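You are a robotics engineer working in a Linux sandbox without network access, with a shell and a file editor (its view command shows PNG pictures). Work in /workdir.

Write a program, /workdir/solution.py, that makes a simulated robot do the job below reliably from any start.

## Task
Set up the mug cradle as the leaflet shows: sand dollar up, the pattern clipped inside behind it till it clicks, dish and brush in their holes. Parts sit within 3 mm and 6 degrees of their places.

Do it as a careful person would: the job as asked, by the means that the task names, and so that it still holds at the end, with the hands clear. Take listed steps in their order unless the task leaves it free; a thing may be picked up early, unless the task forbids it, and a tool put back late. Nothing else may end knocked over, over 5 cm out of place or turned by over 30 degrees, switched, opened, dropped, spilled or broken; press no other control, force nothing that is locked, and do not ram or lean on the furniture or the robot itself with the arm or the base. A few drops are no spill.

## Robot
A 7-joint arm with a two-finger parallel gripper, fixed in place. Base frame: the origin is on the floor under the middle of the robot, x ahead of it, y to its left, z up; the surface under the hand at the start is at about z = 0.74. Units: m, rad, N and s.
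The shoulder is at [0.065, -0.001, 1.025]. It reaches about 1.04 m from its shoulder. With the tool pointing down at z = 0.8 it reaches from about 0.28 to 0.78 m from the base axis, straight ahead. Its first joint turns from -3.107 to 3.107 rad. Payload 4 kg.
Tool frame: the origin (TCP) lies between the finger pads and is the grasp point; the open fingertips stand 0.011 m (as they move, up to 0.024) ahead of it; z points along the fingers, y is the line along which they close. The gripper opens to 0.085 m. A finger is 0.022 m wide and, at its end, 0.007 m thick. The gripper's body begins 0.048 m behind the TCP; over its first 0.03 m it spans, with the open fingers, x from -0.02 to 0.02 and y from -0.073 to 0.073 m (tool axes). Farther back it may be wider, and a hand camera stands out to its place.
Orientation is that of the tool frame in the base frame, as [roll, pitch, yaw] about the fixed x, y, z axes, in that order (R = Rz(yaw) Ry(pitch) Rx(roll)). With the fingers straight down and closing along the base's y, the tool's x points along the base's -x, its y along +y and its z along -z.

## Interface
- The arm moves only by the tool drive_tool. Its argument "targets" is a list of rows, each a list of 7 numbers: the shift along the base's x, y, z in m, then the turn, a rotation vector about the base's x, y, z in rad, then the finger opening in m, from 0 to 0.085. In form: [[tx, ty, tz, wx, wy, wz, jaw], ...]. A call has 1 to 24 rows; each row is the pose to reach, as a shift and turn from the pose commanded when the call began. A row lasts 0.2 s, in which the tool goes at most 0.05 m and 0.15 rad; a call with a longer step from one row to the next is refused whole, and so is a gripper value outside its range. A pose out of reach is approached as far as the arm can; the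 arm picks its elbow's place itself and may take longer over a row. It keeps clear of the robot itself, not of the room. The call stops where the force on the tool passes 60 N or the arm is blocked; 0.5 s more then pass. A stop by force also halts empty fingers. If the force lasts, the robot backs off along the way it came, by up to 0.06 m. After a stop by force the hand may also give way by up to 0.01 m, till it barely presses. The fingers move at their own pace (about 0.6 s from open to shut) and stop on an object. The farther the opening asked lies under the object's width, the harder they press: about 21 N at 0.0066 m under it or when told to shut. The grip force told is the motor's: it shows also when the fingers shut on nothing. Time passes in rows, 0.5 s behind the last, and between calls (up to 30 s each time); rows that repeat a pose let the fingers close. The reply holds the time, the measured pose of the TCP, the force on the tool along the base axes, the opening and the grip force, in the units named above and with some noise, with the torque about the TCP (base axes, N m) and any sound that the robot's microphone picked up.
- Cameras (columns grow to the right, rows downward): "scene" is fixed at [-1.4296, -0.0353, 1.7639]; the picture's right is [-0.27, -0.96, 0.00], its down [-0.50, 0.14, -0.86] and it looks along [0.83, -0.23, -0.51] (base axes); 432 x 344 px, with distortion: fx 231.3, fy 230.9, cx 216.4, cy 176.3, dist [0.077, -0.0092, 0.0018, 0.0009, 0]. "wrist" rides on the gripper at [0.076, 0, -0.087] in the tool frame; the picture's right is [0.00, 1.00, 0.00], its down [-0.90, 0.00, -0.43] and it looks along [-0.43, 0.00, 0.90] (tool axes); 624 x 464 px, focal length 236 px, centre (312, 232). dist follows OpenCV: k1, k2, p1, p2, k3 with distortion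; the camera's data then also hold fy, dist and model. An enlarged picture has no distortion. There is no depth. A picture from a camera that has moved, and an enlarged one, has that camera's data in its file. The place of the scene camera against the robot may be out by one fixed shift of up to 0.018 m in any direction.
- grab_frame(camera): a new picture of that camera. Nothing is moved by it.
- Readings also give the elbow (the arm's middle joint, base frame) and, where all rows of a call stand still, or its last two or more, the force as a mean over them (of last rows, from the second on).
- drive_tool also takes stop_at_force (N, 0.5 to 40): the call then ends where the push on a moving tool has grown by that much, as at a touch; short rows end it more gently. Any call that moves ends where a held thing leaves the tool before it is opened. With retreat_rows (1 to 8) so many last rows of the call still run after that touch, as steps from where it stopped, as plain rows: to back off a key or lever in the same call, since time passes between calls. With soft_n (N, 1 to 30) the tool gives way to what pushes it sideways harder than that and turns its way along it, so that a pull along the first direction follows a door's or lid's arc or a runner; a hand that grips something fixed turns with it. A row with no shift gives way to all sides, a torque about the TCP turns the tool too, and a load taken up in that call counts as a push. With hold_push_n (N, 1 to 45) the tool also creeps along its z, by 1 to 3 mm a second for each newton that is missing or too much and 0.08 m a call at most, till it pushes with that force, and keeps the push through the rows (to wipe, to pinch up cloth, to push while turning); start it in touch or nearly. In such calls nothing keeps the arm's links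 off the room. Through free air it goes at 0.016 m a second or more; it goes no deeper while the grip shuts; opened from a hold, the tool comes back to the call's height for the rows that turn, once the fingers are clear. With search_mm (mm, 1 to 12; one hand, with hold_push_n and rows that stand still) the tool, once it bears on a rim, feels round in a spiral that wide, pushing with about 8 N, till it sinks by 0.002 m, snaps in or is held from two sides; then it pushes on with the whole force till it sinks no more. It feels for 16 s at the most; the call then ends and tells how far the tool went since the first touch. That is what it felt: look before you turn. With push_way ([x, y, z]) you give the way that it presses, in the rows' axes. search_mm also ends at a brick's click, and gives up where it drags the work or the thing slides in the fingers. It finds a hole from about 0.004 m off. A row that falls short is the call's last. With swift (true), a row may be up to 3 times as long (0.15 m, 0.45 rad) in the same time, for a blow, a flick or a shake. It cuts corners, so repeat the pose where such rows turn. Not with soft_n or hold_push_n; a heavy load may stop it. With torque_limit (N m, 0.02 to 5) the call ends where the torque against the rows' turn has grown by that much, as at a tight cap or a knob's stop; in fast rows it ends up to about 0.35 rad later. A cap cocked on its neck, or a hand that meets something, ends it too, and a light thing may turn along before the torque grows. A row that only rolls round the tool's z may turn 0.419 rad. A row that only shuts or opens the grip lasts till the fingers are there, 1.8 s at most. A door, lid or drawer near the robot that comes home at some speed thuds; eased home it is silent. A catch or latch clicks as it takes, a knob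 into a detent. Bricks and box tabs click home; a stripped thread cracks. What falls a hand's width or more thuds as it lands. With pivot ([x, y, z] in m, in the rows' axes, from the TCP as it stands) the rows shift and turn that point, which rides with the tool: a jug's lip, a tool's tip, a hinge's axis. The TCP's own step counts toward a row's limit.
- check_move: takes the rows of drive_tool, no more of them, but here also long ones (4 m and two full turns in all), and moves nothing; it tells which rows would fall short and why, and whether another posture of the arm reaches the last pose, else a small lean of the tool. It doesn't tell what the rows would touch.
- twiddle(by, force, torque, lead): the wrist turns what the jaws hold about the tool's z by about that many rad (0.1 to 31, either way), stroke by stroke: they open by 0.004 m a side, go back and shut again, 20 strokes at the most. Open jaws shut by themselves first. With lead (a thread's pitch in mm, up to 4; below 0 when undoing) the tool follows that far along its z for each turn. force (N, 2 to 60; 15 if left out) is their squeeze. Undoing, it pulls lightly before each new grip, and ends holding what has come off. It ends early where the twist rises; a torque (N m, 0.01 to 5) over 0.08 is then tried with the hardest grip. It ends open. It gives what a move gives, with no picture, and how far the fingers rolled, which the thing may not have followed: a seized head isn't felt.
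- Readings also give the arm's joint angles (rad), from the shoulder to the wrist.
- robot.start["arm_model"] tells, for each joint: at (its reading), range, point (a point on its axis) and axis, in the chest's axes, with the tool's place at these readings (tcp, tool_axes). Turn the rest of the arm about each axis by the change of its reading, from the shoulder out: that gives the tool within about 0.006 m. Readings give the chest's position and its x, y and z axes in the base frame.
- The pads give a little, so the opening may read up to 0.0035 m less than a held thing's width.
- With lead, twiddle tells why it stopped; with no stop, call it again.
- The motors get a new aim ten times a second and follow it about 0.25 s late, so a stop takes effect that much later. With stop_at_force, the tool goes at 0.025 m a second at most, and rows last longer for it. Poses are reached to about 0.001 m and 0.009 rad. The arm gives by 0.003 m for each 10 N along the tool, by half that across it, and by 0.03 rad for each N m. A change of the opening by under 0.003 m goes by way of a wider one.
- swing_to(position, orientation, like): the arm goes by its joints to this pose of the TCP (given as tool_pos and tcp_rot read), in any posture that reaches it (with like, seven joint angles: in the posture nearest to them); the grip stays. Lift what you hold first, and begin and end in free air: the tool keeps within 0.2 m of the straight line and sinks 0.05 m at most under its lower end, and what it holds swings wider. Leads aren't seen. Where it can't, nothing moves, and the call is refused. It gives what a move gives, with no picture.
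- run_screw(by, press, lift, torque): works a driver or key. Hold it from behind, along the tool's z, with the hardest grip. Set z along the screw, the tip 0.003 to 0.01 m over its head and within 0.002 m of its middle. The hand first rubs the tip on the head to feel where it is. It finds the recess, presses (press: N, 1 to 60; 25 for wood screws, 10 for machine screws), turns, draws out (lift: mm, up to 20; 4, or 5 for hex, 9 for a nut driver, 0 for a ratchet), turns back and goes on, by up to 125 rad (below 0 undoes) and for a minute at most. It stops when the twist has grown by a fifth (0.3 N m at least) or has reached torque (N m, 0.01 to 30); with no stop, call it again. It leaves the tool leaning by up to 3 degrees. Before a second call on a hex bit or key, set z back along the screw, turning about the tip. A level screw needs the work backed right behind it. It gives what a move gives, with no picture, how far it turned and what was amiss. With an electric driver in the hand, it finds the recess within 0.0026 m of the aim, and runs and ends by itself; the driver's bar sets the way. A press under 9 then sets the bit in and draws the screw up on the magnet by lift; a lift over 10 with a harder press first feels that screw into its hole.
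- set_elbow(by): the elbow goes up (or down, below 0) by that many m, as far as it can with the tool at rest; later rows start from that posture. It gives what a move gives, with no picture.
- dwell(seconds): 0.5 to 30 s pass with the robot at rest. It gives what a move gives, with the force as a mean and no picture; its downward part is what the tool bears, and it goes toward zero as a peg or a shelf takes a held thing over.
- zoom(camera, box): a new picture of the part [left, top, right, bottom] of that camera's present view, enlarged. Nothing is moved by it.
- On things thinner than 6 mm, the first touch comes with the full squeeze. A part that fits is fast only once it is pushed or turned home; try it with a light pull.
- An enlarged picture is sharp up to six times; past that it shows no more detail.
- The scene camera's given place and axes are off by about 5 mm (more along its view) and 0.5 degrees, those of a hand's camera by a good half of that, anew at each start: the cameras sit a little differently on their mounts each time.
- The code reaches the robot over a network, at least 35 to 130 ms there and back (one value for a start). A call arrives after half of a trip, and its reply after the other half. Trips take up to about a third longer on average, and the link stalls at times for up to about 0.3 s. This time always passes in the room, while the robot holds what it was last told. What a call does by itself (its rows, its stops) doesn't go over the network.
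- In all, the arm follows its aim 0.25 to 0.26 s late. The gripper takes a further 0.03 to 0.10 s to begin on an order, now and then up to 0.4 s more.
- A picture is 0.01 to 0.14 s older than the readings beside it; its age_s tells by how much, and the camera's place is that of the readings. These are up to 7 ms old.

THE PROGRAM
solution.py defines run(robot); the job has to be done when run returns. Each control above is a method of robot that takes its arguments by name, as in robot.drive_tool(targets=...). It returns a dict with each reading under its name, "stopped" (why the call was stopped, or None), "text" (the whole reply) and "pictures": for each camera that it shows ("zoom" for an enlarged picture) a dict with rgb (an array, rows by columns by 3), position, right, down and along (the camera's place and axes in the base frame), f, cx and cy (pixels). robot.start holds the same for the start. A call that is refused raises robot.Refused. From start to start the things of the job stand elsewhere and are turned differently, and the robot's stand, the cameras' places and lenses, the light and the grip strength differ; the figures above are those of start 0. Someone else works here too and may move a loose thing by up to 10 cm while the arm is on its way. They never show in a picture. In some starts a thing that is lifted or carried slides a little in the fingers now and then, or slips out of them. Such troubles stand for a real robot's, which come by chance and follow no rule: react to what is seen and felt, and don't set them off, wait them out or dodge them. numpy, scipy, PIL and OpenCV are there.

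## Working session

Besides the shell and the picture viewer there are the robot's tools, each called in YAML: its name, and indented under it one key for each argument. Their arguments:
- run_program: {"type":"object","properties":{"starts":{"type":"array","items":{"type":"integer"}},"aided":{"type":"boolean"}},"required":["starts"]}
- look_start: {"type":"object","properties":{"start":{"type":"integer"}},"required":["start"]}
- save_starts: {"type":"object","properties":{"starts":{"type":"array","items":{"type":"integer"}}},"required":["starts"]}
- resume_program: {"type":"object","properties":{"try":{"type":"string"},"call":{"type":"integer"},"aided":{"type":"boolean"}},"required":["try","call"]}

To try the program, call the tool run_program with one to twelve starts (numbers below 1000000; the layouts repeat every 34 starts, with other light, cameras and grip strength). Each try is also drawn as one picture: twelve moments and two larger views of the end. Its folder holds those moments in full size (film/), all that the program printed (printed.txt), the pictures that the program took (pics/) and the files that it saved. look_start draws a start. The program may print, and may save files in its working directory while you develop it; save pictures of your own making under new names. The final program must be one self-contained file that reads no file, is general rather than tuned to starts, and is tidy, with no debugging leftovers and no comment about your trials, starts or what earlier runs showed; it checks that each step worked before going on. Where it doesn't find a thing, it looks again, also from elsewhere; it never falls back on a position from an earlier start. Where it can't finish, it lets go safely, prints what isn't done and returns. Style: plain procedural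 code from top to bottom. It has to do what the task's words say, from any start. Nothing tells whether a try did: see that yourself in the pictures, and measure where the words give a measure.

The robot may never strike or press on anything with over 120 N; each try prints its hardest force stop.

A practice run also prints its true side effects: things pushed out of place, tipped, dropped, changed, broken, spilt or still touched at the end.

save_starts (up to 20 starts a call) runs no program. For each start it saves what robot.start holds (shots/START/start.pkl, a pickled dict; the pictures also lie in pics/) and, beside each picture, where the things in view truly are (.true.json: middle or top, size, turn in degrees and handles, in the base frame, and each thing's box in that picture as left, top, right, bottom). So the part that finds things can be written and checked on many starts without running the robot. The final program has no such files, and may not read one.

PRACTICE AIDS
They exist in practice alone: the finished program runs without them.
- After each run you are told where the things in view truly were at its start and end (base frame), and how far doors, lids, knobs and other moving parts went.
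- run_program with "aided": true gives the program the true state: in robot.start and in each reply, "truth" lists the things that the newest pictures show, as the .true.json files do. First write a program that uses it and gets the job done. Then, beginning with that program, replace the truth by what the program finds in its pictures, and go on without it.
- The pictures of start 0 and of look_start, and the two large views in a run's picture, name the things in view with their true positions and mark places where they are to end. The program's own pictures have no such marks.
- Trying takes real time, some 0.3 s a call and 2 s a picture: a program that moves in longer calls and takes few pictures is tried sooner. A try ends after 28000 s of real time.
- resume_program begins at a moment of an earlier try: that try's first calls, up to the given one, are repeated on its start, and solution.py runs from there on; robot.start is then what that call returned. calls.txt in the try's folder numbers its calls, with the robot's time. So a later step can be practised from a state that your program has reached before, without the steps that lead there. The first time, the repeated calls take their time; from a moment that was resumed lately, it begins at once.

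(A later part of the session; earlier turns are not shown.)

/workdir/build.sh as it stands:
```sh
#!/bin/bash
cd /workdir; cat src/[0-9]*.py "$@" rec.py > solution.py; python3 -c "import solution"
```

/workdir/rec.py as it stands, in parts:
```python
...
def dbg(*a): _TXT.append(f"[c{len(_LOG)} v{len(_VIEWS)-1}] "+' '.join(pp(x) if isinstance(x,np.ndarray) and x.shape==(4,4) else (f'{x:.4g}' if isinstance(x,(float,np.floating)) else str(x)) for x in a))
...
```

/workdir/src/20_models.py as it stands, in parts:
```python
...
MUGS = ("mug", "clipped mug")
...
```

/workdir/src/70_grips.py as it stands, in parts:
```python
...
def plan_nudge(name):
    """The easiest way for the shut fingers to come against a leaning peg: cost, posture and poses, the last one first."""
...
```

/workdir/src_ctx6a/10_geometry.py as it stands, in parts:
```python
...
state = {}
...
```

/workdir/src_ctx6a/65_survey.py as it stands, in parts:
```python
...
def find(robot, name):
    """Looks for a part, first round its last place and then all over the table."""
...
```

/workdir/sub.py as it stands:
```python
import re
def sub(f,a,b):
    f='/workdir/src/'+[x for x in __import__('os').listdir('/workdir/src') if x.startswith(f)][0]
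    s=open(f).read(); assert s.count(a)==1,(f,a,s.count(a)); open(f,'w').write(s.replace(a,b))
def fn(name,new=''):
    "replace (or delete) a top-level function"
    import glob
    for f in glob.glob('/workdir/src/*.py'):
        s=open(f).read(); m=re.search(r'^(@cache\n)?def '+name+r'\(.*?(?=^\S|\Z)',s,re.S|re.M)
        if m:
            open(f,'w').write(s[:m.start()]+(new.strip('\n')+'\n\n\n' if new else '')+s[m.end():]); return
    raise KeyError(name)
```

```bash
cd /workdir; cat src/80_steps.py
```

```text
# ---------------------------------------------------------------- picking and placing

def fit_resting(views, name, pose):
    """Fits a part that rests about at a pose; a mug on the saddles can only slide along them and roll."""
    kind = KINDS[name]
    views = [uncovered(view, [name, "clip stand", *(("mug", "clip") if name in ("mug", "clip") else ())]) for view in views]
    if on_saddles(name):
        return fit_part(views, kind, pose, (0.6, 0.3, 4, 0.3, 0.3, 3), pose, trust=0.5)
    spin = 3 if kind not in MUGS and (SYMMETRY[kind] <= 2 or pose[2, 2] < 0.7) else 0
    return fit_part(views, kind, pose, (3, 3, 0, 0, 0, spin), shift(apply(pose, marks(kind)[0].mean(0))))


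def look_at_part(robot, name, pose):
    """The corrected pose of a resting part, or None where it is not seen there."""
    fitted, share = fit_resting([snap(robot, part_corners(name, pose))], name, pose)
    dbg("look at", name, inverse(pose) @ fitted, share)
    return fitted if share > 0.4 and gap(pose, fitted)[0] < (0.012 if share > 0.7 else 0.006) else None


def come_over(robot, tool, joints):
    """Travels to a pose in a posture like the given one."""
    tool = eased(tool)
    joints = solve_joints(tool, joints)
    if joints is not None:
        travel(robot, tool, joints)
        raise_elbow(robot)
    if gap(state["tool"], tool) @ np.array([1, 0.1]) > 0.01:
        raise Trouble("the place is out of reach")


def back_off(robot, kind, pose):
    start = state["aim"]
    first, second = way_out(kind, pose, start)
    drive(robot, line(start, first, 0.008) + line(first, second, 0.02) + [second] * 2)


def close_in(robot, name, pose, grip):
    """Brings the open fingers round a part and shuts them; gives the part's pose, or None where that fails."""
    arrive(robot, way_out(KINDS[name], pose, pose @ grip.pose)[0], 0.015)
    if grip.opening - grip.width < 0.015:
        pose = look_at_part(robot, name, pose)
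    if pose is None or (feel(robot, true_aim(pose @ grip.pose)) and gap(state["tool"], pose @ grip.pose)[0] > 3 * MM):
        return None
    if KINDS[name] not in RODS or not upright(pose):
        pose = look_at_part(robot, name, pose)
    if pose is not None:
        move(robot, true_aim(pose @ grip.pose))
        set_jaw(robot, 0)
        dbg("gripped", state["opening"], state["force"])
        if abs(state["opening"] - grip.width + MM) < 3 * MM:
            return pose
        set_jaw(robot, grip.opening)
    return None


def take(robot, name, way):
    """Takes hold of a part, checking by sight and by touch that it is where it was."""
    kind, pose, grip = KINDS[name], way["start"], way["grip"]
    state["jaw"] = grip.opening
    state["misses"].append(pose @ grip.pose)
    come_over(robot, way_out(kind, pose, pose @ grip.pose)[1], way["start joints"])
    seen = look_at_part(robot, name, pose)
    if seen is not None:
        seen = close_in(robot, name, seen, grip)
        if seen is None:
            back_off(robot, kind, pose)
    if seen is None:
        state["lost"].add(name)
        raise Trouble(f"the {name} is not where it was")
    held = inverse(state["tool"]) @ seen
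    state.update(held=name, way=way, grip=shift(-Y * (held @ grip.pose)[1, 3]) @ held, origin=seen, boards=np.zeros((0, 3)))
    state["first grip"] = state["grip"]
    del state["seen"][name], state["misses"][-1]


def fit_held_clip(view):
    """Fits the clip in the fingers, from which it can only droop or slide out; a pose that hides the card proves little."""
    taken, hinge, best = state["tool"] @ state["first grip"], shift(Z * 28 * MM), (-np.inf, None, 0)
    for droop, slip in np.ndindex(6, 2):
        guess = taken @ hinge @ turn(X * droop * 3 * DEG) @ inverse(hinge) @ shift(-Z * slip * 4 * MM)
        pivot = guess @ frame(Z * 9 * MM, towards_camera(view, guess, Z * 9 * MM), X)
        pose, share = fit_part([view], "clip", guess, (0.3, 2, 0, 1, 0.3, 0.3), pivot, (8, 4, 2.5))
        edges = sum(match["visible"] for match in match_part(view, "clip", pose, 4, 0))
        sag = rotvec_of(inverse(taken) @ pose)[0] / DEG
        best = max(best, ((share - 0.7) * edges - max(sag, -4 * sag) - 5 * slip, pose, share), key=lambda fit: fit[0])
    return best[1:]


def look_in_hand(robot):
    """Corrects the place of the held part between the fingers, where it may have slid or sagged; a rod does not show that."""
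    kind, tool, pose = KINDS[state["held"]], state["tool"], state["tool"] @ state["grip"]
    if kind in RODS:
        return
    view = snap(robot, part_corners(state["held"], pose, 0.02))
    if kind == "clip":
        fitted, share = fit_held_clip(view)
    elif kind in MUGS:
        by_weight = np.sign(np.cross(tool[2, :3], apply(state["grip"], Z * 0.04))) * DEG
        guesses = [shift(-Z * drop * MM) @ tool @ turn(by_weight * sag) @ state["grip"]
                   for drop in (0, 7) for sag in ((0, 0, 0), (0, 6, 0), (0, 0, 5), (0, 6, 5), (3, 2, 2))]
        fits = [fit_part([view], kind, guess, (2, 1, 2, 2, 4, 3), tool) for guess in guesses]
        fitted, share = max(fits, key=lambda fit: fit[1] - 5 * gap(fit[0], pose)[0])
    else:
        guesses = [tool @ turn(Y * sag * DEG) @ state["grip"] for sag in (0, -8, 8, -20, 20)]
        fitted, share = max((fit_part([view], kind, guess, (3, 0.2, 3, 0.5, 8, 0.5), tool) for guess in guesses), key=lambda fit: fit[1])
    dbg("in hand", inverse(pose) @ fitted, share)
    if share > 0.4:
        state["grip"] = inverse(tool) @ fitted


def lift(robot):
    low, high = shift(Z * 0.016) @ state["aim"], eased(shift(Z * 0.07) @ state["aim"])
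    drive(robot, line(state["aim"], low, 0.004) + line(low, high, 0.018))


def carry(robot, way):
    """Takes the held part to its first stop over the seat, following the base if that has been moved."""
    lift(robot)
    for _ in range(3):
        seat = state["base"] @ way["end"]
        come_over(robot, way_in(KINDS[state["held"]], seat, seat @ inverse(state["grip"]))[1], way["end joints"])
        if not over_base(seat) or track_base([snap(robot, base_corners())]):
            return
        find_base(robot)
    raise Trouble("the cradle base does not stay in its place")


def lower(robot, pose, start, force):
    """Lowers the held part from that high over a pose until it bears; gives where it stopped, from the pose."""
    tool = pose @ inverse(state["grip"])
    top = true_aim(eased(shift(Z * start) @ tool))
    risen = shift(Z * max(top[2, 3] - state["aim"][2, 3], 0)) @ state["aim"]
    drive(robot, line(state["aim"], risen, 0.004) + line(risen, top, 0.004))
    feel(robot, true_aim(eased(shift(Z * (start - MM)) @ tool)), force)
    feel(robot, true_aim(shift(-Z * 0.005) @ tool), force, 0.0017)
    return (state["tool"] @ state["grip"] - pose)[:3, 3]


def draw_off_rim(robot, seat):
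    """Draws a saddle along its slot towards the gripped end, in case the other end has stayed up on the rim."""
    way = seat[:3, 1] * np.sign(apply(inverse(seat), state["tool"][:3, 3])[1])
    feel(robot, shift(way * 8 * MM + Z * MM) @ state["aim"], 2.5, 0.0008)
    dbg("   drawn", apply(inverse(seat), (state["tool"] @ state["grip"])[:3, 3]) * 1e3)


def insert(robot, seat):
    """Feels the held part into its hole, trying after each touch on the rim where the hole is then likeliest.

    A touch beside the hole levels the part and tells how far it has slid in the fingers: it comes first, and again
    where the part sinks only halfway. Where a peg touches a little lower, its chamfer has dipped into the hole close by.
    """
    across = unit(np.cross(state["tool"][:3, 1], Z))
    aside = np.cross(Z, across)
    offsets, beside = level_grid(np.zeros(3), 9 * MM, 0.25 * MM), aside * 5 * MM
    by_sight = (1 + (offsets @ across / (2.2 * MM)) ** 2) ** -1.5 * (1 + (offsets @ aside / (1.1 * MM)) ** 2) ** -2.5
    belief, offset, start, heights, home = by_sight, beside, 0.045, [], 2.5 * MM
    for _ in range(32):
        stop = offset + lower(robot, shift(offset) @ seat, start, 4)
        dbg("   tap", np.array([stop @ across, stop @ aside, stop[2]]) * 1e3, state["force"])
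        start, halfway = 2 * HOLE_DEPTH + 2 * MM, stop[2] < 7 * MM
        if heights and stop[2] < home:
            if KINDS[state["held"]] == "saddle" and stop[2] > 0.6 * MM:
                draw_off_rim(robot, seat)
            state["grip"] = inverse(state["tool"]) @ seat
            return
        if heights and halfway:
            offset, heights, home = beside, [], 5.5 * MM
            continue
        if halfway or stop[2] > HOLE_DEPTH:
            state["grip"] = shift(state["tool"][2, :3] * (HOLE_DEPTH - stop[2])) @ state["grip"]
        if stop[2] > HOLE_DEPTH + 3 * MM:
            belief, heights = by_sight, []
        if (state["tool"] @ (state["grip"] - state["first grip"]))[2, 3] > 12 * MM:
            break
        heights.append(state["tool"][2, 3])
        distance = np.linalg.norm((offsets - stop)[..., :2], axis=2) / MM
        belief = belief * (1 - 0.95 * np.exp(-(distance / 0.9) ** 2))
        if KINDS[state["held"]] == "peg":
            dip = (max(np.median(heights), heights[0] - 0.3 * MM) - heights[-1]) / MM
            belief *= 0.1 + np.exp(-((dip - np.clip(2.3 - distance, 0, 1.8)) / 0.7) ** 2)
        offset = offsets.reshape(-1, 3)[np.argmax(cv2.GaussianBlur(belief, (0, 0), 2.5))]
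    raise Trouble(f"the {state['held']} does not go into its hole")


def hover(robot, pose, heights):
    """Holds the part over a pose at one height after another, going by how it is seen to sit in the fingers."""
    for height in heights:
        look_in_hand(robot)
        arrive(robot, eased(shift(Z * height) @ pose @ inverse(state["grip"])), 0.008)
    look_in_hand(robot)


def set_down(robot, pose, force):
    """Lowers the held part till it bears in the given pose."""
    hover(robot, pose, (0.016, 0.012))
    stop = lower(robot, pose, 0.008, force)
    dbg("   set down", stop @ state["base"][:3, :3] * 1e3, state["force"])
    if stop[2] > 8 * MM:
        raise Trouble(f"the {state['held']} does not come down into its place")
    state["grip"] = inverse(state["tool"]) @ pose


def release(robot):
    name, pose = state["held"], state["tool"] @ state["grip"]
    state["held"], state["seen"][name] = None, pose
    set_jaw(robot, min(state["opening"] + (0.01 if name == "mug" else 0.02), WIDE))
    back_off(robot, KINDS[name], pose)


def push_clip(robot, seat, grip, first, limit):
    """Pushes the clip along the mug till it clicks or the force is at the limit; tells whether it bore on the wall.

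    It bears down twice as hard as it pushes, or the mug would slide. The first stroke is that many mm long.
    """
    def at(down, depth):
        return seat @ shift(np.array([0, down, -depth]) * MM) @ grip

    down, depth = first + 1, first - 1
    while True:
        drive(robot, line(state["aim"], at(down, depth), 0.0031) + [at(down, depth)] * 3)
        _, bearing_down, pushing = state["force"] @ seat[:3, :3] * [1, -1, 1]
        dbg("   push", depth, down, bearing_down, pushing, apply(inverse(seat), (state["tool"] @ inverse(grip))[:3, 3]) * 1e3)
        if state["clicked"] or max(pushing, bearing_down / 2 - 1.5, depth - 6) > limit or down > 8 + bearing_down:
            break
        share = np.clip(0.4 + (2 * pushing - bearing_down) / 9, 0.1, 0.9)
        down, depth = down + 3 * share, depth + 3 * (1 - share)
    move(robot, at(-1, depth - 0.6 * pushing) if bearing_down > 3 else at(down, -17), 0.0025)
    return bearing_down > 3


def look_at_mug(robot):
    mug = look_at_part(robot, "mug", state["seen"]["mug"])
    if mug is None:
        state["lost"].add("mug")
        raise Trouble("the mug is not where it was")
    state["seen"]["mug"] = mug


def hang_clip(robot):
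    """Slides the card into the mug until the clip's leg is felt to bear on the outside of the wall."""
    for higher in (0, 1.5 * MM, 3 * MM):
        look_in_hand(robot)
        for stop, low in ((1, 5 * MM), (0, 0)):
            look_at_mug(robot)
            seat = seat_of("clip") @ shift(-Y * higher)
            arrive(robot, way_in("clip", seat, seat @ shift(Y * low) @ CLIP_ENTRY @ inverse(state["grip"]))[stop], 0.01)
        look_in_hand(robot)
        grip = inverse(state["grip"])
        move(robot, seat @ shift(Z * 3 * MM) @ CLIP_ENTRY @ grip, 0.002)
        if push_clip(robot, seat, grip, 0.5, 3):
            return
        for stop, step in zip(way_in("clip", seat, seat @ CLIP_ENTRY @ grip), (0.003, 0.008)):
            arrive(robot, stop, step)
    raise Trouble("the clip does not go onto the rim")


def click_clip(robot):
    """Pushes the hanging clip home with the shut fingertips, which also pushes the mug back a little."""
    seat = seat_of("clip")
    way = plan("clip", seat, seat, pushes())
    if way["cost"] == np.inf:
        raise Trouble("the clip is out of the fingertips' reach")
    push = way["grip"].pose
    dbg("PLAN push", way["cost"], push, way["start joints"])
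    come_over(robot, way_out("clip", seat, seat @ push)[1], way["start joints"])
    look_at_mug(robot)
    seat = seat_of("clip")
    if look_at_part(robot, "clip", seat) is None:
        state["lost"].add("clip")
        raise Trouble("the clip did not stay on the rim")
    state["jaw"] = 0
    ready = seat @ push @ shift(-Z * 0.012)
    arrive(robot, ready)
    move(robot, ready @ shift(Z * 0.009), 0.003)
    push_clip(robot, seat, push, 8, 16)
    move(robot, ready, 0.003)
    state["jaw"] = OPENINGS["clip"]
    back_off(robot, "clip", seat)
    state["seen"]["mug"] = state["seen"]["mug"] @ shift(-Z * 3 * MM)
    look_at_mug(robot)
    state["seen"]["clip"] = seat_of("clip")
    if not state["clicked"]:
        raise Trouble("the clip does not click")


# ---------------------------------------------------------------- checking the work

def seat_of(name):
    return state["seen"]["mug"] @ CLIP_SEAT if name == "clip" else state["base"] @ SEATS[name]


def nearest_seat(name, pose):
    return min(likenesses(KINDS[name], seat_of(name)), key=lambda twin: gap(twin, pose)[1])


def near_seat(name, distance, angle):
    """Whether a part was last seen that near, in mm and degrees, to its place."""
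    if name in state["lost"] or name not in state["seen"]:
        return False
    kind, pose = KINDS[name], state["seen"][name]
    seat = nearest_seat(name, pose)
    turned = gap(seat, pose)[1] if SYMMETRY[kind] <= 2 else angle_between(seat[:3, 2], pose[:3, 2])
    return np.linalg.norm(apply(pose - seat, middle_of(kind))) < distance * MM and turned < angle * DEG


def on_saddles(name):
    return name in MUGS and near_seat(name, 20, 15)


def mug_in_cradle():
    return any(map(on_saddles, MUGS))


def done(name):
    """Whether a step is done, in its first tries with a margin.

    Saddles that lean under the mug are righted by bedding it anew; pegs that it has pushed over wait for that.
    """
    distance, angle = (2, 3.7) if state["tries"][name] < 3 else (2.9, 5.5)
    if name == "mug":
        return near_seat(name, distance + 0.6, angle) or (on_saddles(name) and near_seat("clip", 8, 15))
    if name == "clipped mug":
        return near_seat(name, distance - 0.2, angle) and all(near_seat(saddle, distance + 0.4, angle) for saddle in PARTS[:2])
    if name in PARTS[:4] and mug_in_cradle() and (KINDS[name] == "saddle" or not done("clipped mug")):
        return True
    return name != "clip" and near_seat(name, distance, angle)


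def steps():
    """The leaflet's steps; mug and clip count as one thing for as long as the clip is fast."""
    seen, lost = state["seen"], state["lost"]
    old, new = MUGS if state["clicked"] else MUGS[::-1]
    if old in seen:
        seen[new] = seen.pop(old)
        seen["clip"] = seen[new] @ CLIP_SEAT
        if old in lost:
            lost ^= {old, new}
    if not state["clicked"]:
        return PARTS
    seen.pop("clip", None)
    return [*PARTS[:4], "clipped mug", *PARTS[6:]]


def fit_in_hole(views, name):
    """Fits a part that stands in its hole, where saddles and pegs may lean, and a saddle's end may be up on the rim."""
    kind, seat = KINDS[name], seat_of(name)
    views = [uncovered(view, [name]) for view in views]
    guesses = [seat] + [seat @ turn(axis * 5 * DEG) for axis in {"saddle": (Y, -Y), "peg": (X, -X, Y, -Y)}.get(kind, ())]
    if kind == "saddle":
        guesses += [seat @ shift(Y * side * 2 * MM + Z * HOLE_DEPTH / 2) @ turn(X * side * 4.8 * DEG) for side in (-1, 1)]
    spread = (0.5, 0.5, 1, *{"saddle": (1, 3, 1), "peg": (3, 3, 0), "dish": (1, 1, 0), "brush": (0.2, 0.2, 0)}[kind])
    return max((fit_part(views, kind, guess, spread, seat) for guess in guesses), key=lambda fit: fit[1])


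def inspect(robot):
    """Measures from three sides how the parts sit on the base; one that the mug hides stays as it was last seen."""
    names = [name for name in steps() if name != "clip" and near_seat(name, 20, 15)]
    hidden = PARTS[:4] * mug_in_cradle()
    for _ in range(3):
        middle = apply(state["base"], [-0.08, 0, 0.04])
        views = look_round(robot, middle, 0.3, np.vstack([base_corners()] + [part_corners(name, seat_of(name)) for name in names]))
        if track_base(views):
            break
        find_base(robot)
    for name in names:
        pose, share = fit_resting(views, name, state["seen"][name]) if name in MUGS else fit_in_hole(views, name)
        dbg("inspect", name, inverse(seat_of(name)) @ pose, share)
        if share > (0.48 if name in hidden else 0.4):
            state["seen"][name] = pose
        elif name not in hidden:
            state["lost"].add(name)


def slide(robot, name, touch, step, joints):
    """Sets the shut fingertips on a fallen part and draws it along."""
    dbg("SLIDE", touch, step * 1e3)
    state["jaw"] = 0
    come_over(robot, shift(Z * 0.07) @ touch, joints)
    arrive(robot, shift(Z * 0.014) @ touch, 0.012)
    if feel(robot, shift(-Z * 0.005) @ touch, 2.5, 0.0017):
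        move(robot, shift(-Z * 2.3 * MM) @ state["aim"])
        dbg("  pressing", state["force"])
        feel(robot, shift(step) @ state["aim"], 12)
        dbg("  slid", state["force"])
        state["seen"][name] = shift(step) @ state["seen"][name]
    lift(robot)
    study(robot, name)


def fetch(robot, name):
    """Takes hold of a part with a grip that suits the place where it is to go."""
    if not near_seat(name, 20, 15) and (name in ("mug", "clip", "brush") or not upright(state["seen"][name])):
        study(robot, name)
        if name == "clip":
            note_clip_stand()
        elif name == "mug":
            state["cleared"].append(state["seen"][name][:3, 3])
        elif KINDS[name] in ("saddle", "peg", "brush") and not upright(state["seen"][name]) and (way := plan_slide(name)):
            slide(robot, name, *way)
    way = choose_way(name, seat_of(name))
    dbg("PLAN", name, way["stopover"], way["cost"], way["grip"].pose, way["start joints"], way["end joints"])
    take(robot, name, way)


def straighten(robot, name):
    """Pushes a peg that leans in its hole upright with the side of the shut fingers."""
    cost, joints, (end, beside, over) = plan_nudge(name)
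    dbg("PLAN straighten", cost, end)
    state["jaw"] = 0
    come_over(robot, over, joints)
    arrive(robot, beside, 0.012)
    feel(robot, true_aim(end), 4, 0.002)
    drive(robot, line(state["aim"], beside, 0.005) + line(beside, over, 0.02))
    state["seen"][name] = seat_of(name)


def deliver(robot, name):
    """Brings the held part to its place and lets it go."""
    way = state["way"]
    if name in MUGS and gap(state["tool"] @ state["grip"], seat_of(name))[0] < 0.03:
        arrive(robot, shift(Z * 0.014) @ state["aim"], 0.004)
    else:
        carry(robot, way)
    end = state["base"] @ way["end"]
    if way["stopover"]:
        set_down(robot, end, 2.5)
    elif name == "clip":
        hang_clip(robot)
    elif name in MUGS:
        set_down(robot, end, 6 if name == "mug" else 3)
    else:
        if KINDS[name] == "saddle" and not upright(state["origin"]):
            hover(robot, end, (0.04, 0.03))
        insert(robot, end)
    release(robot)


def install(robot, name):
    """One try at a step of the leaflet."""
    if name in state["lost"]:
        find(robot, name)
    if KINDS[name] == "peg" and mug_in_cradle() and near_seat(name, 8, 15):
        straighten(robot, name)
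    elif not done(name) and not (name == "clip" and near_seat(name, 8, 15)):
        if not state["held"]:
            fetch(robot, name)
        deliver(robot, name)
        if state["way"]["stopover"]:
            return
    if name == "clip":
        click_clip(robot)
    glance = name == "dish" or (name in PARTS[:3] and not near_seat("handle peg", 8, 15))
    if not glance or look_at_part(robot, name, state["seen"][name]) is None:
        inspect(robot)


def put_back(robot):
    """Sets the held part down where it was taken from."""
    origin = state["origin"]
    lift(robot)
    come_over(robot, shift(Z * 0.08) @ origin @ inverse(state["grip"]), state["way"]["start joints"])
    if state["held"] == "clip":
        hover(robot, origin @ shift(Y * 8 * MM), (0.075, 0.016))
    if upright(origin) and state["held"] in HOLES and 3 * MM < origin[2, 3] - state["table"] < 14 * MM:
        insert(robot, origin)
    else:
        set_down(robot, origin, 3)
    release(robot)


def let_go(robot):
    """Leaves the hand empty and clear of the work."""
    if state["held"]:
        feel(robot, shift(-Z * 0.3) @ state["aim"], 3)
        release(robot)
    lift(robot)


def attempt(robot, action, *arguments):
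    """Runs an action and tells whether it went through."""
    try:
        action(robot, *arguments)
    except (Trouble, robot.Refused) as trouble:
        dbg("TROUBLE", trouble)
        print(f"Trouble: {trouble}.")
        return False
    return True


def open_steps():
    return [name for name in steps() if not done(name)]


def next_step():
    """The first open step, passing over those that are nearly right and have had all their tries."""
    names = [name for name in open_steps() if state["tries"][name] < MOST_TRIES or not near_seat(name, 6, 10)]
    name = state["held"] or next(iter(names), None)
    return name if name and state["tries"][name] < MOST_TRIES else None


def run(robot):
    begin(robot)
    if any(attempt(robot, survey) for _ in range(3)):
        for name in sorted(state["lost"]):
            attempt(robot, find, name)
        while name := next_step():
            state["tries"][name] += 1
            if not attempt(robot, install, name) and state["held"] and state["tries"][name] % 2 == 0:
                attempt(robot, put_back)
    attempt(robot, let_go)
    print(f"Not done: {', '.join(open_steps())}." if open_steps() else "The cradle is set up.")
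```

```bash
cd /workdir; cat src/65_survey.py src/30_arm.py; ./build.sh; cat sm.py
```

```text
# ---------------------------------------------------------------- looking round

def base_corners():
    return apply(state["base"], box((-0.15, 0.15), (-0.12, 0.12), (0,)))


def part_corners(name, pose, margin=0.015):
    points = np.vstack(body(KINDS[name]))
    return apply(pose, box(*zip(points.min(0) - margin, points.max(0) + margin)))


def area(middle, half):
    return np.r_[middle[:2], state["table"]] + np.vstack([ring(half, 0), ring(half, 0.11)])


def look_round(robot, middle, height, points, up=Z):
    """Three pictures of the points: from either side of the middle and from that high over it."""
    side = np.cross(Z, heading(bearing(middle)))
    side *= 1 if (state["tool"][:3, 3] - middle) @ side > 0 else -1
    views = []
    for lean in (1, 0, -1):
        offset = 0.6 * lean * side + (0.1 - 0.5 * abs(lean)) * heading(bearing(middle)) + up
        look_from(robot, middle + height * offset, middle)
        views.append(snap(robot, points))
    return views


def overview(robot, middle):
    """A wide picture from high up, with the row of boards running across it."""
    look_from(robot, middle - 0.1 * heading(bearing(middle)) + 0.48 * Z, middle, 0)
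    return snap(robot)


def first_sight(robot):
    """Looks for the cradle base until it is seen; gives a wide picture with the base in its middle."""
    first = bearing(state["tool"][:3, 3])
    guesses = [heading(first + degrees * DEG) * 0.55 + Z * (TABLE + BASE_THICK) for degrees in (0, -35, 35, -70, 70)]
    pose, score = spot_base(snap(robot))
    for guess in [pose[:3, 3]] * (score > 0.5) + guesses:
        state.update(middle=guess, back=heading(bearing(guess)))
        view = overview(robot, guess)
        pose, share = fit_base([view], spot_base(view)[0])
        dbg("first sight", score, pose, share)
        if share > 0.55:
            state.update(base=pose, middle=pose[:3, 3], back=heading(bearing(pose[:3, 3])))
            return view if np.linalg.norm(pose[:3, 3] - guess) < 0.06 else overview(robot, pose[:3, 3])
    raise Trouble("the cradle base is nowhere in sight")


def note_row():
    """The row of boards tells where the leaflet leans."""
    ends = [[state["seen"][name][:3, 3] for name in names if name in state["seen"]] for names in (PARTS[:4], PARTS[4:])]
    if all(ends):
        first, second = (np.mean(end, 0) for end in ends)
        back = unit(np.cross(first - second, Z))
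        state.update(middle=np.r_[(first + second)[:2] / 2, TABLE + BASE_THICK], back=back * np.sign(back @ state["back"]))


def survey(robot):
    """Finds the base, from it the camera's true place on the hand, and the parts on the boards beside it."""
    first_sight(robot)
    middle, side = state["middle"], np.cross(Z, state["back"])
    boards = {way: middle + 0.32 * way * side + 0.02 * state["back"] for way in (-1, 1)}
    base_views = [snap(robot, base_corners())]
    board_views = {way: [snap(robot, area(board, 0.22))] for way, board in boards.items()}
    for way, board in boards.items():
        look_from(robot, middle + 0.14 * way * side + 0.28 * Z, middle, -way * 80 * DEG)
        base_views.append(snap(robot, base_corners()))
        look_from(robot, board - 0.06 * heading(bearing(board)) + 0.38 * Z, board, 0)
        base_views.append(snap(robot, base_corners()))
        board_views[way].append(snap(robot, area(board, 0.22)))
    state["base"], share = fit_base(base_views, state["base"], (14, 10, 7, 4, 2, 1.5), calibrate=True)
    dbg("base", state["base"], share, state["eye"])
    if share < 0.6:
        raise Trouble("the pictures of the cradle base do not agree")
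    wood = apply(state["base"], level_grid(np.zeros(3), 0.09, 0.01))
    colour = np.median(sample(base_views[0]["rgb"], project(base_views[0], wood)), (0, 1))
    state["gain"] = (WOOD / colour).astype(np.float32)
    for name in PARTS:
        for way in (1, -1) if KINDS[name] in ("saddle", "peg") else (-1, 1):
            if detect(board_views[way], name, boards[way], 0.22):
                break
    note_row()


def recheck(views, middle):
    """Looks anew for the wooden parts round a place that are no longer as they were last seen."""
    for name in PARTS[:4]:
        pose = state["seen"].get(name)
        if pose is not None and np.linalg.norm(pose[:2, 3] - middle[:2]) < 0.15 and not mug_in_cradle():
            if fit_part([uncovered(view, [name]) for view in views], KINDS[name], pose, (1, 1, 1, 2, 2, 2))[1] < 0.4:
                state["lost"].add(name)
                detect(views, name, middle, 0.2)


def find(robot, name):
    """Looks for a part, first round its last place and then all over the table."""
    side = np.cross(Z, state["back"]) * (1 if name in PARTS[:4] else -1)
    places = [state["middle"] + aside * side + behind * state["back"]
              for aside, behind in ((0.32, 0.04), (-0.32, 0.04), (0, 0), (0.55, -0.1), (-0.55, -0.1), (0, -0.15))]
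    if name in state["seen"]:
        last = state["seen"][name][:3, 3]
        places = sorted(places + [last], key=lambda place: np.linalg.norm(place - last))
    state["lost"].add(name)
    set_jaw(robot, OPENINGS[KINDS[name]])
    for place in places:
        place = np.r_[place[:2], state["table"] + 0.04]
        views = look_round(robot, place, 0.33, area(place, 0.2))
        if detect(views, name, place, 0.2):
            return recheck(views, place)
    raise Trouble(f"the {name} is nowhere in sight")


def note_boards(views, middle):
    """Notes the tops of the boards round a fallen part, to keep the fingers off them."""
    ground, votes = level_grid(np.r_[middle[:2], state["table"] + BOARD_THICK], 0.12, 4 * MM), 0
    for view in map(uncovered, views):
        pixels = project(view, ground)
        wood = woodiness(sample(view["rgb"], pixels) * state["gain"]) > 0.99
        votes = votes + (sample(view["free"], pixels) > 0.99) * np.where(wood, 1, -2)
    tops = cv2.morphologyEx(np.uint8(votes > 0), cv2.MORPH_OPEN, np.ones((3, 3)))
    state["boards"] = np.vstack([ground[tops > 0], ground[tops > cv2.erode(tops, None)] - Z * BOARD_THICK * 0.6])


def study(robot, name):
    """Takes a close look at a loose part, from the side on which the mug does not hide it."""
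    pose = state["seen"][name]
    middle = apply(pose, marks(KINDS[name])[0].mean(0))
    points = area(middle, 0.11) if name == "mug" else part_corners(name, pose, 0.025 if upright(pose) else 0.05)
    away = (middle - apply(seat_of("mug"), middle_of("mug"))) * [1, 1, 0]
    views = look_round(robot, middle, 0.22, points, Z + 0.5 * unit(away) * (mug_in_cradle() and np.linalg.norm(away) < 0.15))
    if not detect(views, name, middle, 0.05):
        state["lost"].add(name)
        raise Trouble(f"the {name} is not where it was")
    if not upright(state["seen"][name]):
        note_boards(views, middle)


def note_clip_stand():
    """The clip hangs on a steel tongue, or stands on its card and leans on that tongue."""
    clip = state["seen"]["clip"]
    hung = clip[2, 3] > state["table"] + STAND_HEIGHT - 8 * MM
    top = clip[:3, 3] - clip[:3, 1] * (0 if hung else 9.5 * MM)
    state["seen"].setdefault("clip stand", frame([*top[:2], state["table"] + STAND_HEIGHT], Z, clip[:3, 0]))


def over_base(pose):
    return np.all(abs(apply(inverse(state["base"]), pose[:3, 3])[:2]) < BASE_HALF)


def move_base(pose):
    """Notes a new pose of the base, and of the parts that it carries."""
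    for name, part in state["seen"].items():
        if over_base(part):
            state["seen"][name] = pose @ inverse(state["base"]) @ part
    state["base"] = pose


def track_base(views):
    """Tells whether the base is where expected, as far as it shows; pictures from well above also correct its pose."""
    views, edges = [uncovered(view) for view in views], apply(state["base"], base_edges()[0][None])
    if sum(sample(view["free"], project(view, edges)).sum() for view in views) < 40:
        return True
    steep = max(towards_camera(view, state["base"], np.zeros(3))[2] for view in views) > 0.75
    pose, share = fit_base(views, state["base"], (6, 4, 2, 1.5) if steep else (2, 1.5))
    dbg("track base", steep, inverse(state["base"]) @ pose, share)
    if steep and share > 0.5:
        move_base(pose)
    return share > 0.5


def find_base(robot):
    middle = state["base"][:3, 3]
    views = look_round(robot, middle, 0.38, area(middle, 0.28))
    guesses = [state["base"]] + [spot_base(view)[0] for view in views]
    pose, share = max((fit_base(views, guess, (10, 6, 4, 2, 1.5)) for guess in guesses), key=lambda fit: fit[1])
    dbg("find base", pose, share)
    if share < 0.35:
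        raise Trouble("the cradle base is nowhere in sight")
    move_base(pose)


# ---------------------------------------------------------------- the arm

def forward(joints):
    """The tool's pose, and a point on each joint's axis with that axis."""
    model = state["arm"]
    chain, points, axes = state["chest"], [], []
    for point, axis, angle in zip(model["point"], model["axis"], joints - model["at"]):
        points.append(apply(chain, point))
        axes.append(chain[:3, :3] @ axis)
        link = turn(axis * angle)
        link[:3, 3] = point - link[:3, :3] @ point
        chain = chain @ link
    return chain @ model["tool"], np.array(points), np.array(axes)


def solve_joints(pose, seed):
    """Joint angles near the seed that reach the pose, or None."""
    low, high = state["arm"]["range"].T
    weight = np.array([1, 1, 0.4, 1, 1, 1, 1])
    joints = np.array(seed, float)
    for _ in range(40):
        tool, points, axes = forward(joints)
        error = np.r_[pose[:3, 3] - tool[:3, 3], 0.3 * rotvec_of(pose @ inverse(tool))]
        if np.linalg.norm(error) < 0.3 * MM:
            return joints
        jacobian = np.vstack([np.cross(axes, tool[:3, 3] - points).T, 0.3 * axes.T]) * weight
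        step = weight * (jacobian.T @ np.linalg.solve(jacobian @ jacobian.T + 1e-4 * np.eye(6), error))
        joints = np.clip(joints + step * min(1, 0.5 / abs(step).max()), low + 0.08, high - 0.08)
    return None


def strain(joints):
    """How near a posture is to the joints' ends, a low elbow, a straight wrist or the robot's own mast."""
    low, high = state["arm"]["range"].T
    points = forward(joints)[1]
    room = box_distances(MAST, np.vstack([points[2], np.linspace(points[3], points[5], 5), points[6]])).min()
    return (np.sum(((2 * joints - low - high) / (high - low)) ** 8) + joints[2] ** 2 + np.exp(-(joints[5] / 0.3) ** 2)
            + (max(0.1 - room, 0) / 0.035) ** 2)


def postures(pose):
    """The elbow-up postures that reach a pose, the easiest first."""
    wrist = pose[:3, 3] - 0.31 * pose[:3, 2] - state["shoulder"]
    bend = np.arccos(np.clip((wrist @ wrist - 0.421 ** 2 - 0.314 ** 2) / (2 * 0.421 * 0.314), -0.8, 0.98))
    lean = angle_between(wrist, Z) - np.arctan2(0.314 * np.sin(bend), 0.421 + 0.314 * np.cos(bend))
    seed = np.array([bearing(wrist), lean, 0, bend, 0, 0, 0])
    tool, _, axes = forward(seed)
    local = frame(np.zeros(3), axes[4], np.cross(axes[5], axes[4]))
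    a, b, c = Rotation.from_matrix((inverse(local) @ pose @ inverse(tool) @ local)[:3, :3]).as_euler("ZYZ")
    c *= np.sign(axes[4] @ axes[6])
    found = []
    for angles in ([a, b, c], [a + np.pi, -b, c + np.pi]):
        seed[4:] = (np.array(angles) + np.pi) % (2 * np.pi) - np.pi
        joints = solve_joints(pose, seed)
        if joints is not None:
            found.append(joints)
    return sorted(found, key=strain)


def eased(tool):
    """The pose, leaned about its TCP as far as is needed to keep the elbow bent."""
    axis = unit(np.cross(Z, tool[:3, :3].T @ (tool[:3, 3] - state["shoulder"])))
    for _ in range(25):
        if np.linalg.norm(apply(tool, -0.31 * Z) - state["shoulder"]) > 0.724:
            tool = tool @ turn(axis * DEG)
    return tool


def note(reply):
    """Keeps the readings of a reply."""
    tool = shift(reply["tool_pos"])
    tool[:3, :3] = Rotation.from_euler("xyz", reply["tcp_rot"]).as_matrix()
    state.update(tool=tool, joints=np.array(reply["joint angles"]), opening=reply["opening"],
                 force=np.array(reply.get("mean force", reply["contact_force"])))
    state.pop("first picture", None)
    sound = str(reply.get("heard"))
    if "snap" in sound or "pop" in sound:
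        state["clicked"] = sound.rfind("snap") > sound.rfind("pop")
    return reply


def check_hold(reply):
    name = state["held"]
    if name and (reply["opening"] < state["way"]["grip"].width * 0.5 or "left the tool" in reply["text"]):
        state["seen"][name] = state["tool"] @ state["grip"]
        state["lost"].add(name)
        state.update(held=None, aim=state["tool"] if reply["stopped"] else state["aim"])
        raise Trouble(f"the {name} slipped out of the fingers")


def point_of_stop(poses):
    """The commanded pose after a stop: on the line of the rows, as far along as the tool got."""
    fine = [pose for a, b in zip(poses, poses[1:]) for pose in line(a, b, 0.5 * MM)]
    nearest = min(fine, key=lambda pose: gap(pose, state["tool"]) @ np.array([1, 0.1]))
    return nearest if gap(nearest, state["tool"]) @ np.array([1, 0.1]) < 4 * MM else state["tool"]


def drive(robot, poses, **options):
    """Drives the tool through the poses, one to a row; ends early where a call is stopped."""
    for first in range(0, len(poses), 24):
        part, aim = poses[first:first + 24], state["aim"]
        rows = [np.r_[p[:3, 3] - aim[:3, 3], rotvec_of(p @ inverse(aim)), state["jaw"]].tolist() for p in part]
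        reply = note(robot.drive_tool(targets=rows, **options))
        astray = reply["stopped"] or "out of reach" in reply["text"]
        state["aim"] = point_of_stop([aim] + part) if astray else part[-1]
        check_hold(reply)
        if astray:
            break
    return reply


def line(start, end, step=0.04):
    """Poses along the straight way from start to end."""
    distance, angle = gap(start, end)
    count = max(1, int(np.ceil(max(distance / step, angle / 0.13))))
    twist = rotvec_of(inverse(start) @ end)
    return [shift((end[:3, 3] - start[:3, 3]) * k) @ start @ turn(twist * k) for k in np.arange(1, count + 1) / count]


def move(robot, pose, step=0.04, **options):
    return drive(robot, line(state["aim"], pose, step), **options)


def arrive(robot, pose, step=0.02):
    """Moves in free air and lets the arm come to rest."""
    return drive(robot, line(state["aim"], pose, step) + [pose] * 2)


def feel(robot, pose, force=5, step=0.005):
    """Moves until the pose is reached or something is touched; tells whether it was."""
    return bool(move(robot, pose, step, stop_at_force=force)["stopped"])


def true_aim(pose):
    """The pose to ask for so that the tool, with the error that it has now, reaches one close by."""
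    return state["aim"] @ inverse(state["tool"]) @ pose


def set_jaw(robot, opening, rows=2):
    state["jaw"] = opening
    return drive(robot, [state["aim"]] * rows)


def begin(robot):
    start = robot.start
    model = {key: np.array(start["arm_model"][key], float) for key in ("at", "range", "point", "axis", "tcp", "tool_axes")}
    model["axis"] = unit(model["axis"])
    model["tool"] = frame(model["tcp"], model["tool_axes"][2], model["tool_axes"][0])
    axes = np.array(start["chest axes"], float)
    state.clear()
    state.update(arm=model, chest=frame(start["chest position"], axes[2], axes[0]), jaw=WIDE, table=TABLE,
                 seen={}, lost=set(PARTS), held=None, clicked=False, tries=dict.fromkeys(KINDS, 0),
                 misses=[], cleared=[], boards=np.zeros((0, 3)))
    state["shoulder"] = apply(state["chest"], [*model["point"][0, :2], model["point"][1, 2]])
    note(start)
    state["aim"] = state["tool"]
    picture = start["pictures"].get("wrist") or robot.grab_frame(camera="wrist")["pictures"]["wrist"]
    state["lens"] = {"f": picture["f"], "centre": np.array([picture["cx"], picture["cy"]]),
                     "size": np.array(picture["rgb"].shape[1::-1])}
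    state["eye"] = inverse(state["tool"]) @ camera_of(picture)


# compact summary of runs
from dev import *
import re
for R in sorted(glob.glob(f'runs/{sys.argv[1]}*')):
    if not os.path.isdir(R): continue
    L=open(R+'/dbg.txt').read().split('\n'); out=[]; taps=0
    for l in L:
        if 'PLAN' in l or 'SLIDE' in l:
            if taps: out[-1]+=f'{taps}'
            taps=0; m=re.search(r'PLAN ([a-z ]+) (True|False|\d)',l); out.append(''.join(w[0] for w in m[1].split())+('^' if m[2]=='True' else '') if m else 'slide')
        taps+=' tap ' in l
        if 'TROUBLE' in l or 'REFUSED' in l or 'pop' in l or 'Traceback' in l: out.append('<'+l[1:l.find(']')]+' '+l[l.find(']')+2:].replace('TROUBLE the ','')[:26]+'>')
    if taps: out[-1]+=f'{taps}'
    F=[(np.linalg.norm(eval(m[1])),l.split()[0]) for l in open(R+'/log.txt') if (m:=re.search(r' F(\[.*?\])',l)) and 'push_clip' not in l]
    print(R[5:],' '.join(out),'Fmax %.0f@%s'%max(F))
    V=loadrun(R); T={}
    if V[-1]['truth']:
        for r in V[-3:]:
            for x in r['truth']: T[(x['name'],round(x['centre'][0]*50),round(x['centre'][1]*50))]=x
        b=[x for x in T.values() if x['name']=='cradle base'][0]; B=shift([*b['centre'][:2],0.76])@turn(Z*b['yaw']*DEG)
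        print('     ',' '.join(f"{x['name'].split()[-1]}({p[0]:.1f},{p[1]:.1f})t{x['tilt']}" if x['name'][-3:] in('mug','lip') else f"{x['name'].split()[-1][0]}t{x['tilt']}" for x in T.values() if x['name'] in NAMES.values() for p in [apply(inverse(B),x['centre'])*1e3]))
```

```bash
cd /workdir; cp -r src src_ctx7a; cat > e.py <<'EOF'
from sub import *
sub('80','''        elif name not in hidden:
            state["lost"].add(name)

''','''        elif name not in hidden:
            state["lost"].add(name)
    for name in state["lost"].intersection(names, MUGS):
        find(robot, name)

''')
sub('80','''    cost, joints, (end, beside, over) = plan_nudge(name)
    dbg("PLAN straighten", cost, end)
''','''    joints, (end, beside, over) = plan_nudge(name)
    dbg("PLAN straighten", 0, end)
''')
EOF
python3 e.py; cat src/70_grips.py
```

```text
# ---------------------------------------------------------------- choosing a grip

def pinch(kind, point, approach, closing):
    """The tool's pose with the middle of its pads on a point of a part."""
    return frame(point - approach * (fingertip(WIDTHS[kind]) - 0.0185), approach, np.cross(closing, approach))


def rim_grip(angle, slant, flip):
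    """Pinches the mug's wall at that angle from the handle, leaning along the rim."""
    outward = heading(angle)
    along, up = np.cross(outward, Z), Z * np.cos(TAPER) + outward * np.sin(TAPER)
    point = (outward * RIM_RADIUS + Z * MUG_HEIGHT + along * 6.5 * MM * np.sin(slant)
             - up * 11 * MM * (np.cos(slant) - abs(np.sin(slant))))
    return frame(point, -up * np.cos(slant) - along * np.sin(slant), flip * (up * np.sin(slant) - along * np.cos(slant)))


def corner_grips(cost, corner, down, ahead, slant, width, opening):
    """Both grips whose pads reach down to a point with one corner, the hand leaning by the slant towards ahead."""
    approach, across = down * np.cos(slant) + ahead * np.sin(slant), ahead * np.cos(slant) - down * np.sin(slant)
    point = corner + across * 0.011 - approach * fingertip(width)
    return [Grip(cost + 0.8 * (flip < 0), frame(point, approach, flip * across), width, opening) for flip in (1, -1)]


def spare_grips(kind):
    """Grips for a part that has fallen over: a saddle across a horn, a rod with the pads' corners or by its ends."""
    found, width = [], WIDTHS[kind]
    for slant in np.arange(0, 61, 15) * DEG:
        cost = 3 + 4 * (slant - 0.7) ** 2
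        for side in (-1, 1) if kind == "saddle" else ():
            corner = np.array([-3.7, (61.5 - 7 * slant) * side, 33.25]) * MM
            found += corner_grips(cost, corner, -X, -side * Y, slant, 0.0665, WIDE)
            for tilt, point in ((slant + 30 * DEG, (0, 0.052 * side, 0.058)), (slant + 105 * DEG, (0, 0.045 * side, 0.015))):
                pose = pinch(kind, np.array(point), -Z * np.cos(tilt) - side * Y * np.sin(tilt), X)
                found.append(Grip(3 + slant, pose, width, OPENINGS[kind]))
        for rank, height in enumerate((0.068, 0.055, 0.041, 0.028, 0.016)) if kind in RODS else ():
            for tight, play in enumerate((0.018, 0.008)):
                corner = Y * (width / 2 - 2.3 * MM) + Z * height
                found += corner_grips(cost + 0.4 * rank + tight, corner, Y, -Z, slant, width, width + play)
        for lag in (11, 6) if kind == "peg" and slant < 1 else ():
            found += corner_grips(6, np.array([15 * slant - lag, 5.7, 41.3]) * MM, Y, X, slant, 0.0826, WIDE)
    return found


@cache
def grips(kind):
    """The ways to hold a part, with the tool's pose in the part's frame, the best first."""
    found, jaws = spare_grips(kind), (WIDTHS[kind], OPENINGS[kind])
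    if kind == "mug":
        for angle, way, cost in ((170, 1, 0), (185, 1, 0.1), (155, 1, 0.1), (200, 1, 0.4), (30, -1, 0.6)):
            for slant in range(20, 71, 5):
                found += [Grip(cost + ((slant - 40) / 20) ** 2 + 0.5 * (flip < 0), rim_grip(angle * DEG, way * slant * DEG, flip), *jaws)
                          for flip in (1, -1)]
    elif kind == "clipped mug":
        found += [grip._replace(pose=CLIP_SEAT @ grip.pose) for grip in grips("clip")]
    elif kind == "clip":
        face = box((0,), np.linspace(-6, 6, 13), np.linspace(2, 16, 15)) * MM
        for corner in (-9, -6, -3, 0, 3):
            for slant in (0, 10, 20, 30, 40, 50, 55, 60, 64, 68, 72, 76):
                for grip in corner_grips(((slant - 40) / 30) ** 2, np.array([0, corner, 2.5]) * MM, -Z, Y, slant * DEG, *jaws):
                    x, _, z = apply(inverse(grip.pose), face).T
                    missed = np.mean((abs(x) > 0.011) | (z > fingertip(grip.width)))
                    card_hidden = grip.pose[1, 0] > 0 and slant > 35
                    found.append(grip._replace(cost=grip.cost + 2 * missed + card_hidden * (6 if slant < 58 else 3)))
    else:
        for tilt in np.arange(-45, 46, 15) * DEG:
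            approach = -Z * np.cos(tilt) + Y * np.sin(tilt)
            low = 0.0185 * np.cos(tilt) + 0.011 * abs(np.sin(tilt))
            points = {"saddle": [(0, -0.03, 0.04), (0, 0.03, 0.04)], "peg": [(0, 0, 0.0645)],
                      "brush": [(0, 0, 0.099)], "dish": [(0, 0, 0.0125 + low) - approach * Y * 0.0145]}[kind]
            cost = 1.5 * tilt ** 2 + (0.6 if kind == "peg" else -0.2) * tilt
            found += [Grip(cost + 0.9 * rank, pinch(kind, np.array(point), approach, X), *jaws) for rank, point in enumerate(points)]
    return sorted(found, key=lambda grip: grip.cost)


def pushes():
    """The ways to set the shut fingertips on the upper edge of the clip's block, like grips."""
    found, jaws = [], (WIDTHS["clip"], OPENINGS["clip"])
    for slant in np.arange(40, 77, 4) * DEG:
        approach, across = Y * np.sin(slant) - Z * np.cos(slant), Y * np.cos(slant) + Z * np.sin(slant)
        point = np.array([0, -7, 17.6]) * MM - approach * fingertip(0)
        found += [Grip(((slant - 56 * DEG) / 0.35) ** 2 + 0.5 * (flip < 0), frame(point, approach, flip * across), *jaws)
                  for flip in (1, -1)]
    return sorted(found, key=lambda push: push.cost)


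def likenesses(kind, pose):
    """The poses in which a part is the same as in the given one."""
    ends = [pose] + [pose @ REVERSED["peg"]] * bool(kind == "peg" and pose[2, 2] < 0.5)
    return [end @ turn(Z * 2 * np.pi * k / SYMMETRY[kind]) for end in ends for k in range(SYMMETRY[kind])]


def way_out(kind, pose, tool):
    """Poses that take the open hand off a part: first out of its grip, then up over the part."""
    if kind in (*MUGS, "clip"):
        first, rise = pose[:3, 2] * 0.03, 0.04
    else:
        first, rise = Z * 0.03, max(0.04, apply(pose, np.vstack(SHAPES[kind]))[:, 2].max() - tool[2, 3] + 0.022)
    return [eased(shift(first) @ tool), eased(shift(first + Z * rise) @ tool)]


def way_in(kind, seat, tool):
    """Poses at which the hand stops for a look on its way to a seat with a part, the last one first."""
    stops = (seat[:3, 2] * 0.017, seat[:3, 2] * 0.08) if kind == "clip" else (Z * 0.017, Z * 0.07)
    return [eased(shift(stop) @ tool) for stop in stops]


def surroundings(name):
    return np.vstack([obstacles([name, *state["lost"]]), state["boards"]])


def passages(tools, opening, cloud, room=np.inf):
    """The ways for the arm to take the hand through the poses: the cost, and the posture at the last one."""
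    room, found = min([room] + [clearance(tool, opening, cloud, True) for tool in tools]), []
    misses = sum(gap(tools[0], missed) @ np.array([1, 0.05]) < 0.035 for missed in state["misses"])
    for joints in postures(tools[0]) if room > 4 * MM else []:
        cost = 0.005 / room + (0.0055 / room) ** 4 + strain(joints) + (0.3 / joints[3]) ** 6 + 4 * misses
        for tool in tools[1:]:
            joints = joints if joints is None else solve_joints(tool, joints)
        if joints is not None:
            found.append((cost, joints))
    return found


def reach_options(kind, pose, grip, cloud, placing=False):
    """The ways for the hand to have a grip on a part and to come and go: cost, the part's pose, the posture over it."""
    options = []
    for twin in likenesses(kind, pose):
        tool = twin @ grip.pose
        room = clearance(tool, grip.width, cloud, True) if tool[2, 2] < 0.15 else 0
        if room > 4 * MM:
            tools = [tool] + way_out(kind, twin, tool) + way_in(kind, twin, tool) * placing
            options += [(cost, twin, joints) for cost, joints in passages(tools, grip.opening, cloud, room)]
    return options


def plan(name, pose, seat, choices):
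    """The easiest of the grips that takes a part from a pose to a seat, with the postures over both."""
    kind, cloud, best = KINDS[name], surroundings(name), {"cost": np.inf}
    for grip in choices:
        if grip.cost + 0.5 > best["cost"]:
            break
        picks = reach_options(kind, pose, grip, cloud)
        places = picks and reach_options(kind, seat, grip, cloud, True)
        for pick_cost, start, start_joints in picks:
            for place_cost, end, end_joints in places:
                total = grip.cost + pick_cost + place_cost + effort(start_joints, state["joints"]) + effort(end_joints, start_joints)
                if total < best["cost"]:
                    best = {"cost": total, "grip": grip, "start": start, "start joints": start_joints,
                            "end": inverse(state["base"]) @ end, "end joints": end_joints, "stopover": False}
    return best


def plan_stopover(name, seat, place):
    """The easiest way to set a part down at a place so that a new grip takes it from there to its seat."""
    kind, cloud, best = KINDS[name], obstacles([name]), {"cost": np.inf}
    for degrees in range(0, 180 if kind == "peg" else 360, 30):
        rest = shift(place) @ turn(Z * degrees * DEG) @ STOPOVERS.get(kind, np.eye(4))
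        if depth_outside(body(kind), apply(inverse(rest), cloud)).min() > 8 * MM:
            onward = plan(name, rest, seat, grips(kind))["cost"]
            way = plan(name, state["seen"][name], rest, grips(kind)) if onward < best["cost"] else best
            if way["cost"] + onward < best["cost"]:
                best = {**way, "cost": way["cost"] + onward, "stopover": True}
    return best


def awkwardness(kind, pose, cloud, limit):
    """The cost of the easiest grip on a part in a pose, up to a limit."""
    for grip in grips(kind):
        if grip.cost + 0.5 < limit:
            limit = min([limit] + [grip.cost + option[0] for option in reach_options(kind, pose, grip, cloud)])
    return limit


def plan_slide(name):
    """How a fingertip can slide a fallen part to where it is easier to grip: tool pose, shift and posture, or None."""
    kind, pose, cloud = KINDS[name], state["seen"][name], surroundings(name)
    spots = apply(pose, [(0, y, 0.022) for y in (-0.038, 0.038)] if kind == "saddle" else [Z * 0.025, Z * 0.06])
    outward = heading(bearing(pose[:3, 3] - state["shoulder"]))
    touches = [frame(spot + Z * WIDTHS[kind] / 2, outward * lean - Z, outward) @ turn(Z * roll) @ shift(-Z * fingertip(0))
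               for spot in spots for lean in (0, 0.5) for roll in (0, -1.5, 1.5)]
    limit, best = awkwardness(kind, pose, cloud, 40) - 2, None
    for step in [length * heading(degrees * DEG) for length in (0.035, 0.065) for degrees in range(0, 360, 30)]:
        sunk = min(depth_outside(body(kind), apply(inverse(shift(step * k / 3) @ pose), cloud)).min() for k in (1, 2, 3))
        if limit < 5 or sunk < -2.5 * MM:
            continue
        cost = awkwardness(kind, shift(step) @ pose, cloud, limit) + 20 * np.linalg.norm(step)
        for touch in touches if cost < limit else []:
            for reach, joints in passages([shift(way) @ touch for way in (0, step, step + Z * 0.05, Z * 0.07)], 0, cloud):
                if cost + reach < limit:
                    limit, best = cost + reach, (touch, step, joints)
    return best


def plan_nudge(name):
    """The easiest way for the shut fingers to come against a leaning peg: cost, posture and poses, the last one first."""
    lean, cloud, ways = unit(state["seen"][name][:3, 2] * [1, 1, 0]), obstacles([name]), []
    for slant in [0 * X] + [heading(degrees * DEG) * size for size in (0.2, 0.5, 1, 1.7) for degrees in range(0, 360, 15)]:
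        tip = apply(seat_of(name), Z * 0.072) + lean * (0.0185 + 0.01 * max(slant @ lean, 0))
        for flip in (1, -1):
            end = frame(tip, slant - Z, flip * lean) @ shift(-Z * fingertip(0))
            tools = [shift(way) @ end for way in (0, lean * 0.018, lean * 0.018 + Z * 0.07)]
            ways += [(cost + slant @ slant + 3 * effort(joints, state["joints"]), joints, tools)
                     for cost, joints in passages(tools, 0, cloud)]
    if not ways:
        raise Trouble(f"the {name} is out of the fingertips' reach")
    return min(ways, key=lambda way: way[0])


def choose_way(name, seat):
    """A way to bring a part to its seat, or else to a stopover."""
    way = plan(name, state["seen"][name], seat, grips(KINDS[name]))
    for place in [*state["cleared"], *apply(state["base"], FREE_PLACES)]:
        if way["cost"] > 25 and name != "clip":
            way = min(way, plan_stopover(name, seat, place), key=lambda found: found["cost"])
    if way["cost"] == np.inf:
        raise Trouble(f"the {name} cannot be gripped as it lies")
    return way
```

```bash
cd /workdir; cat > e.py <<'EOF'
from sub import *
sub('70','''leaning peg: cost, posture and poses''','''leaning peg: the posture and the poses''')
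sub('70','''    return min(ways, key=lambda way: way[0])
''','''    return min(ways, key=lambda way: way[0])[1:]
''')
EOF
python3 e.py; ./build.sh
```

```text
(no output)
```

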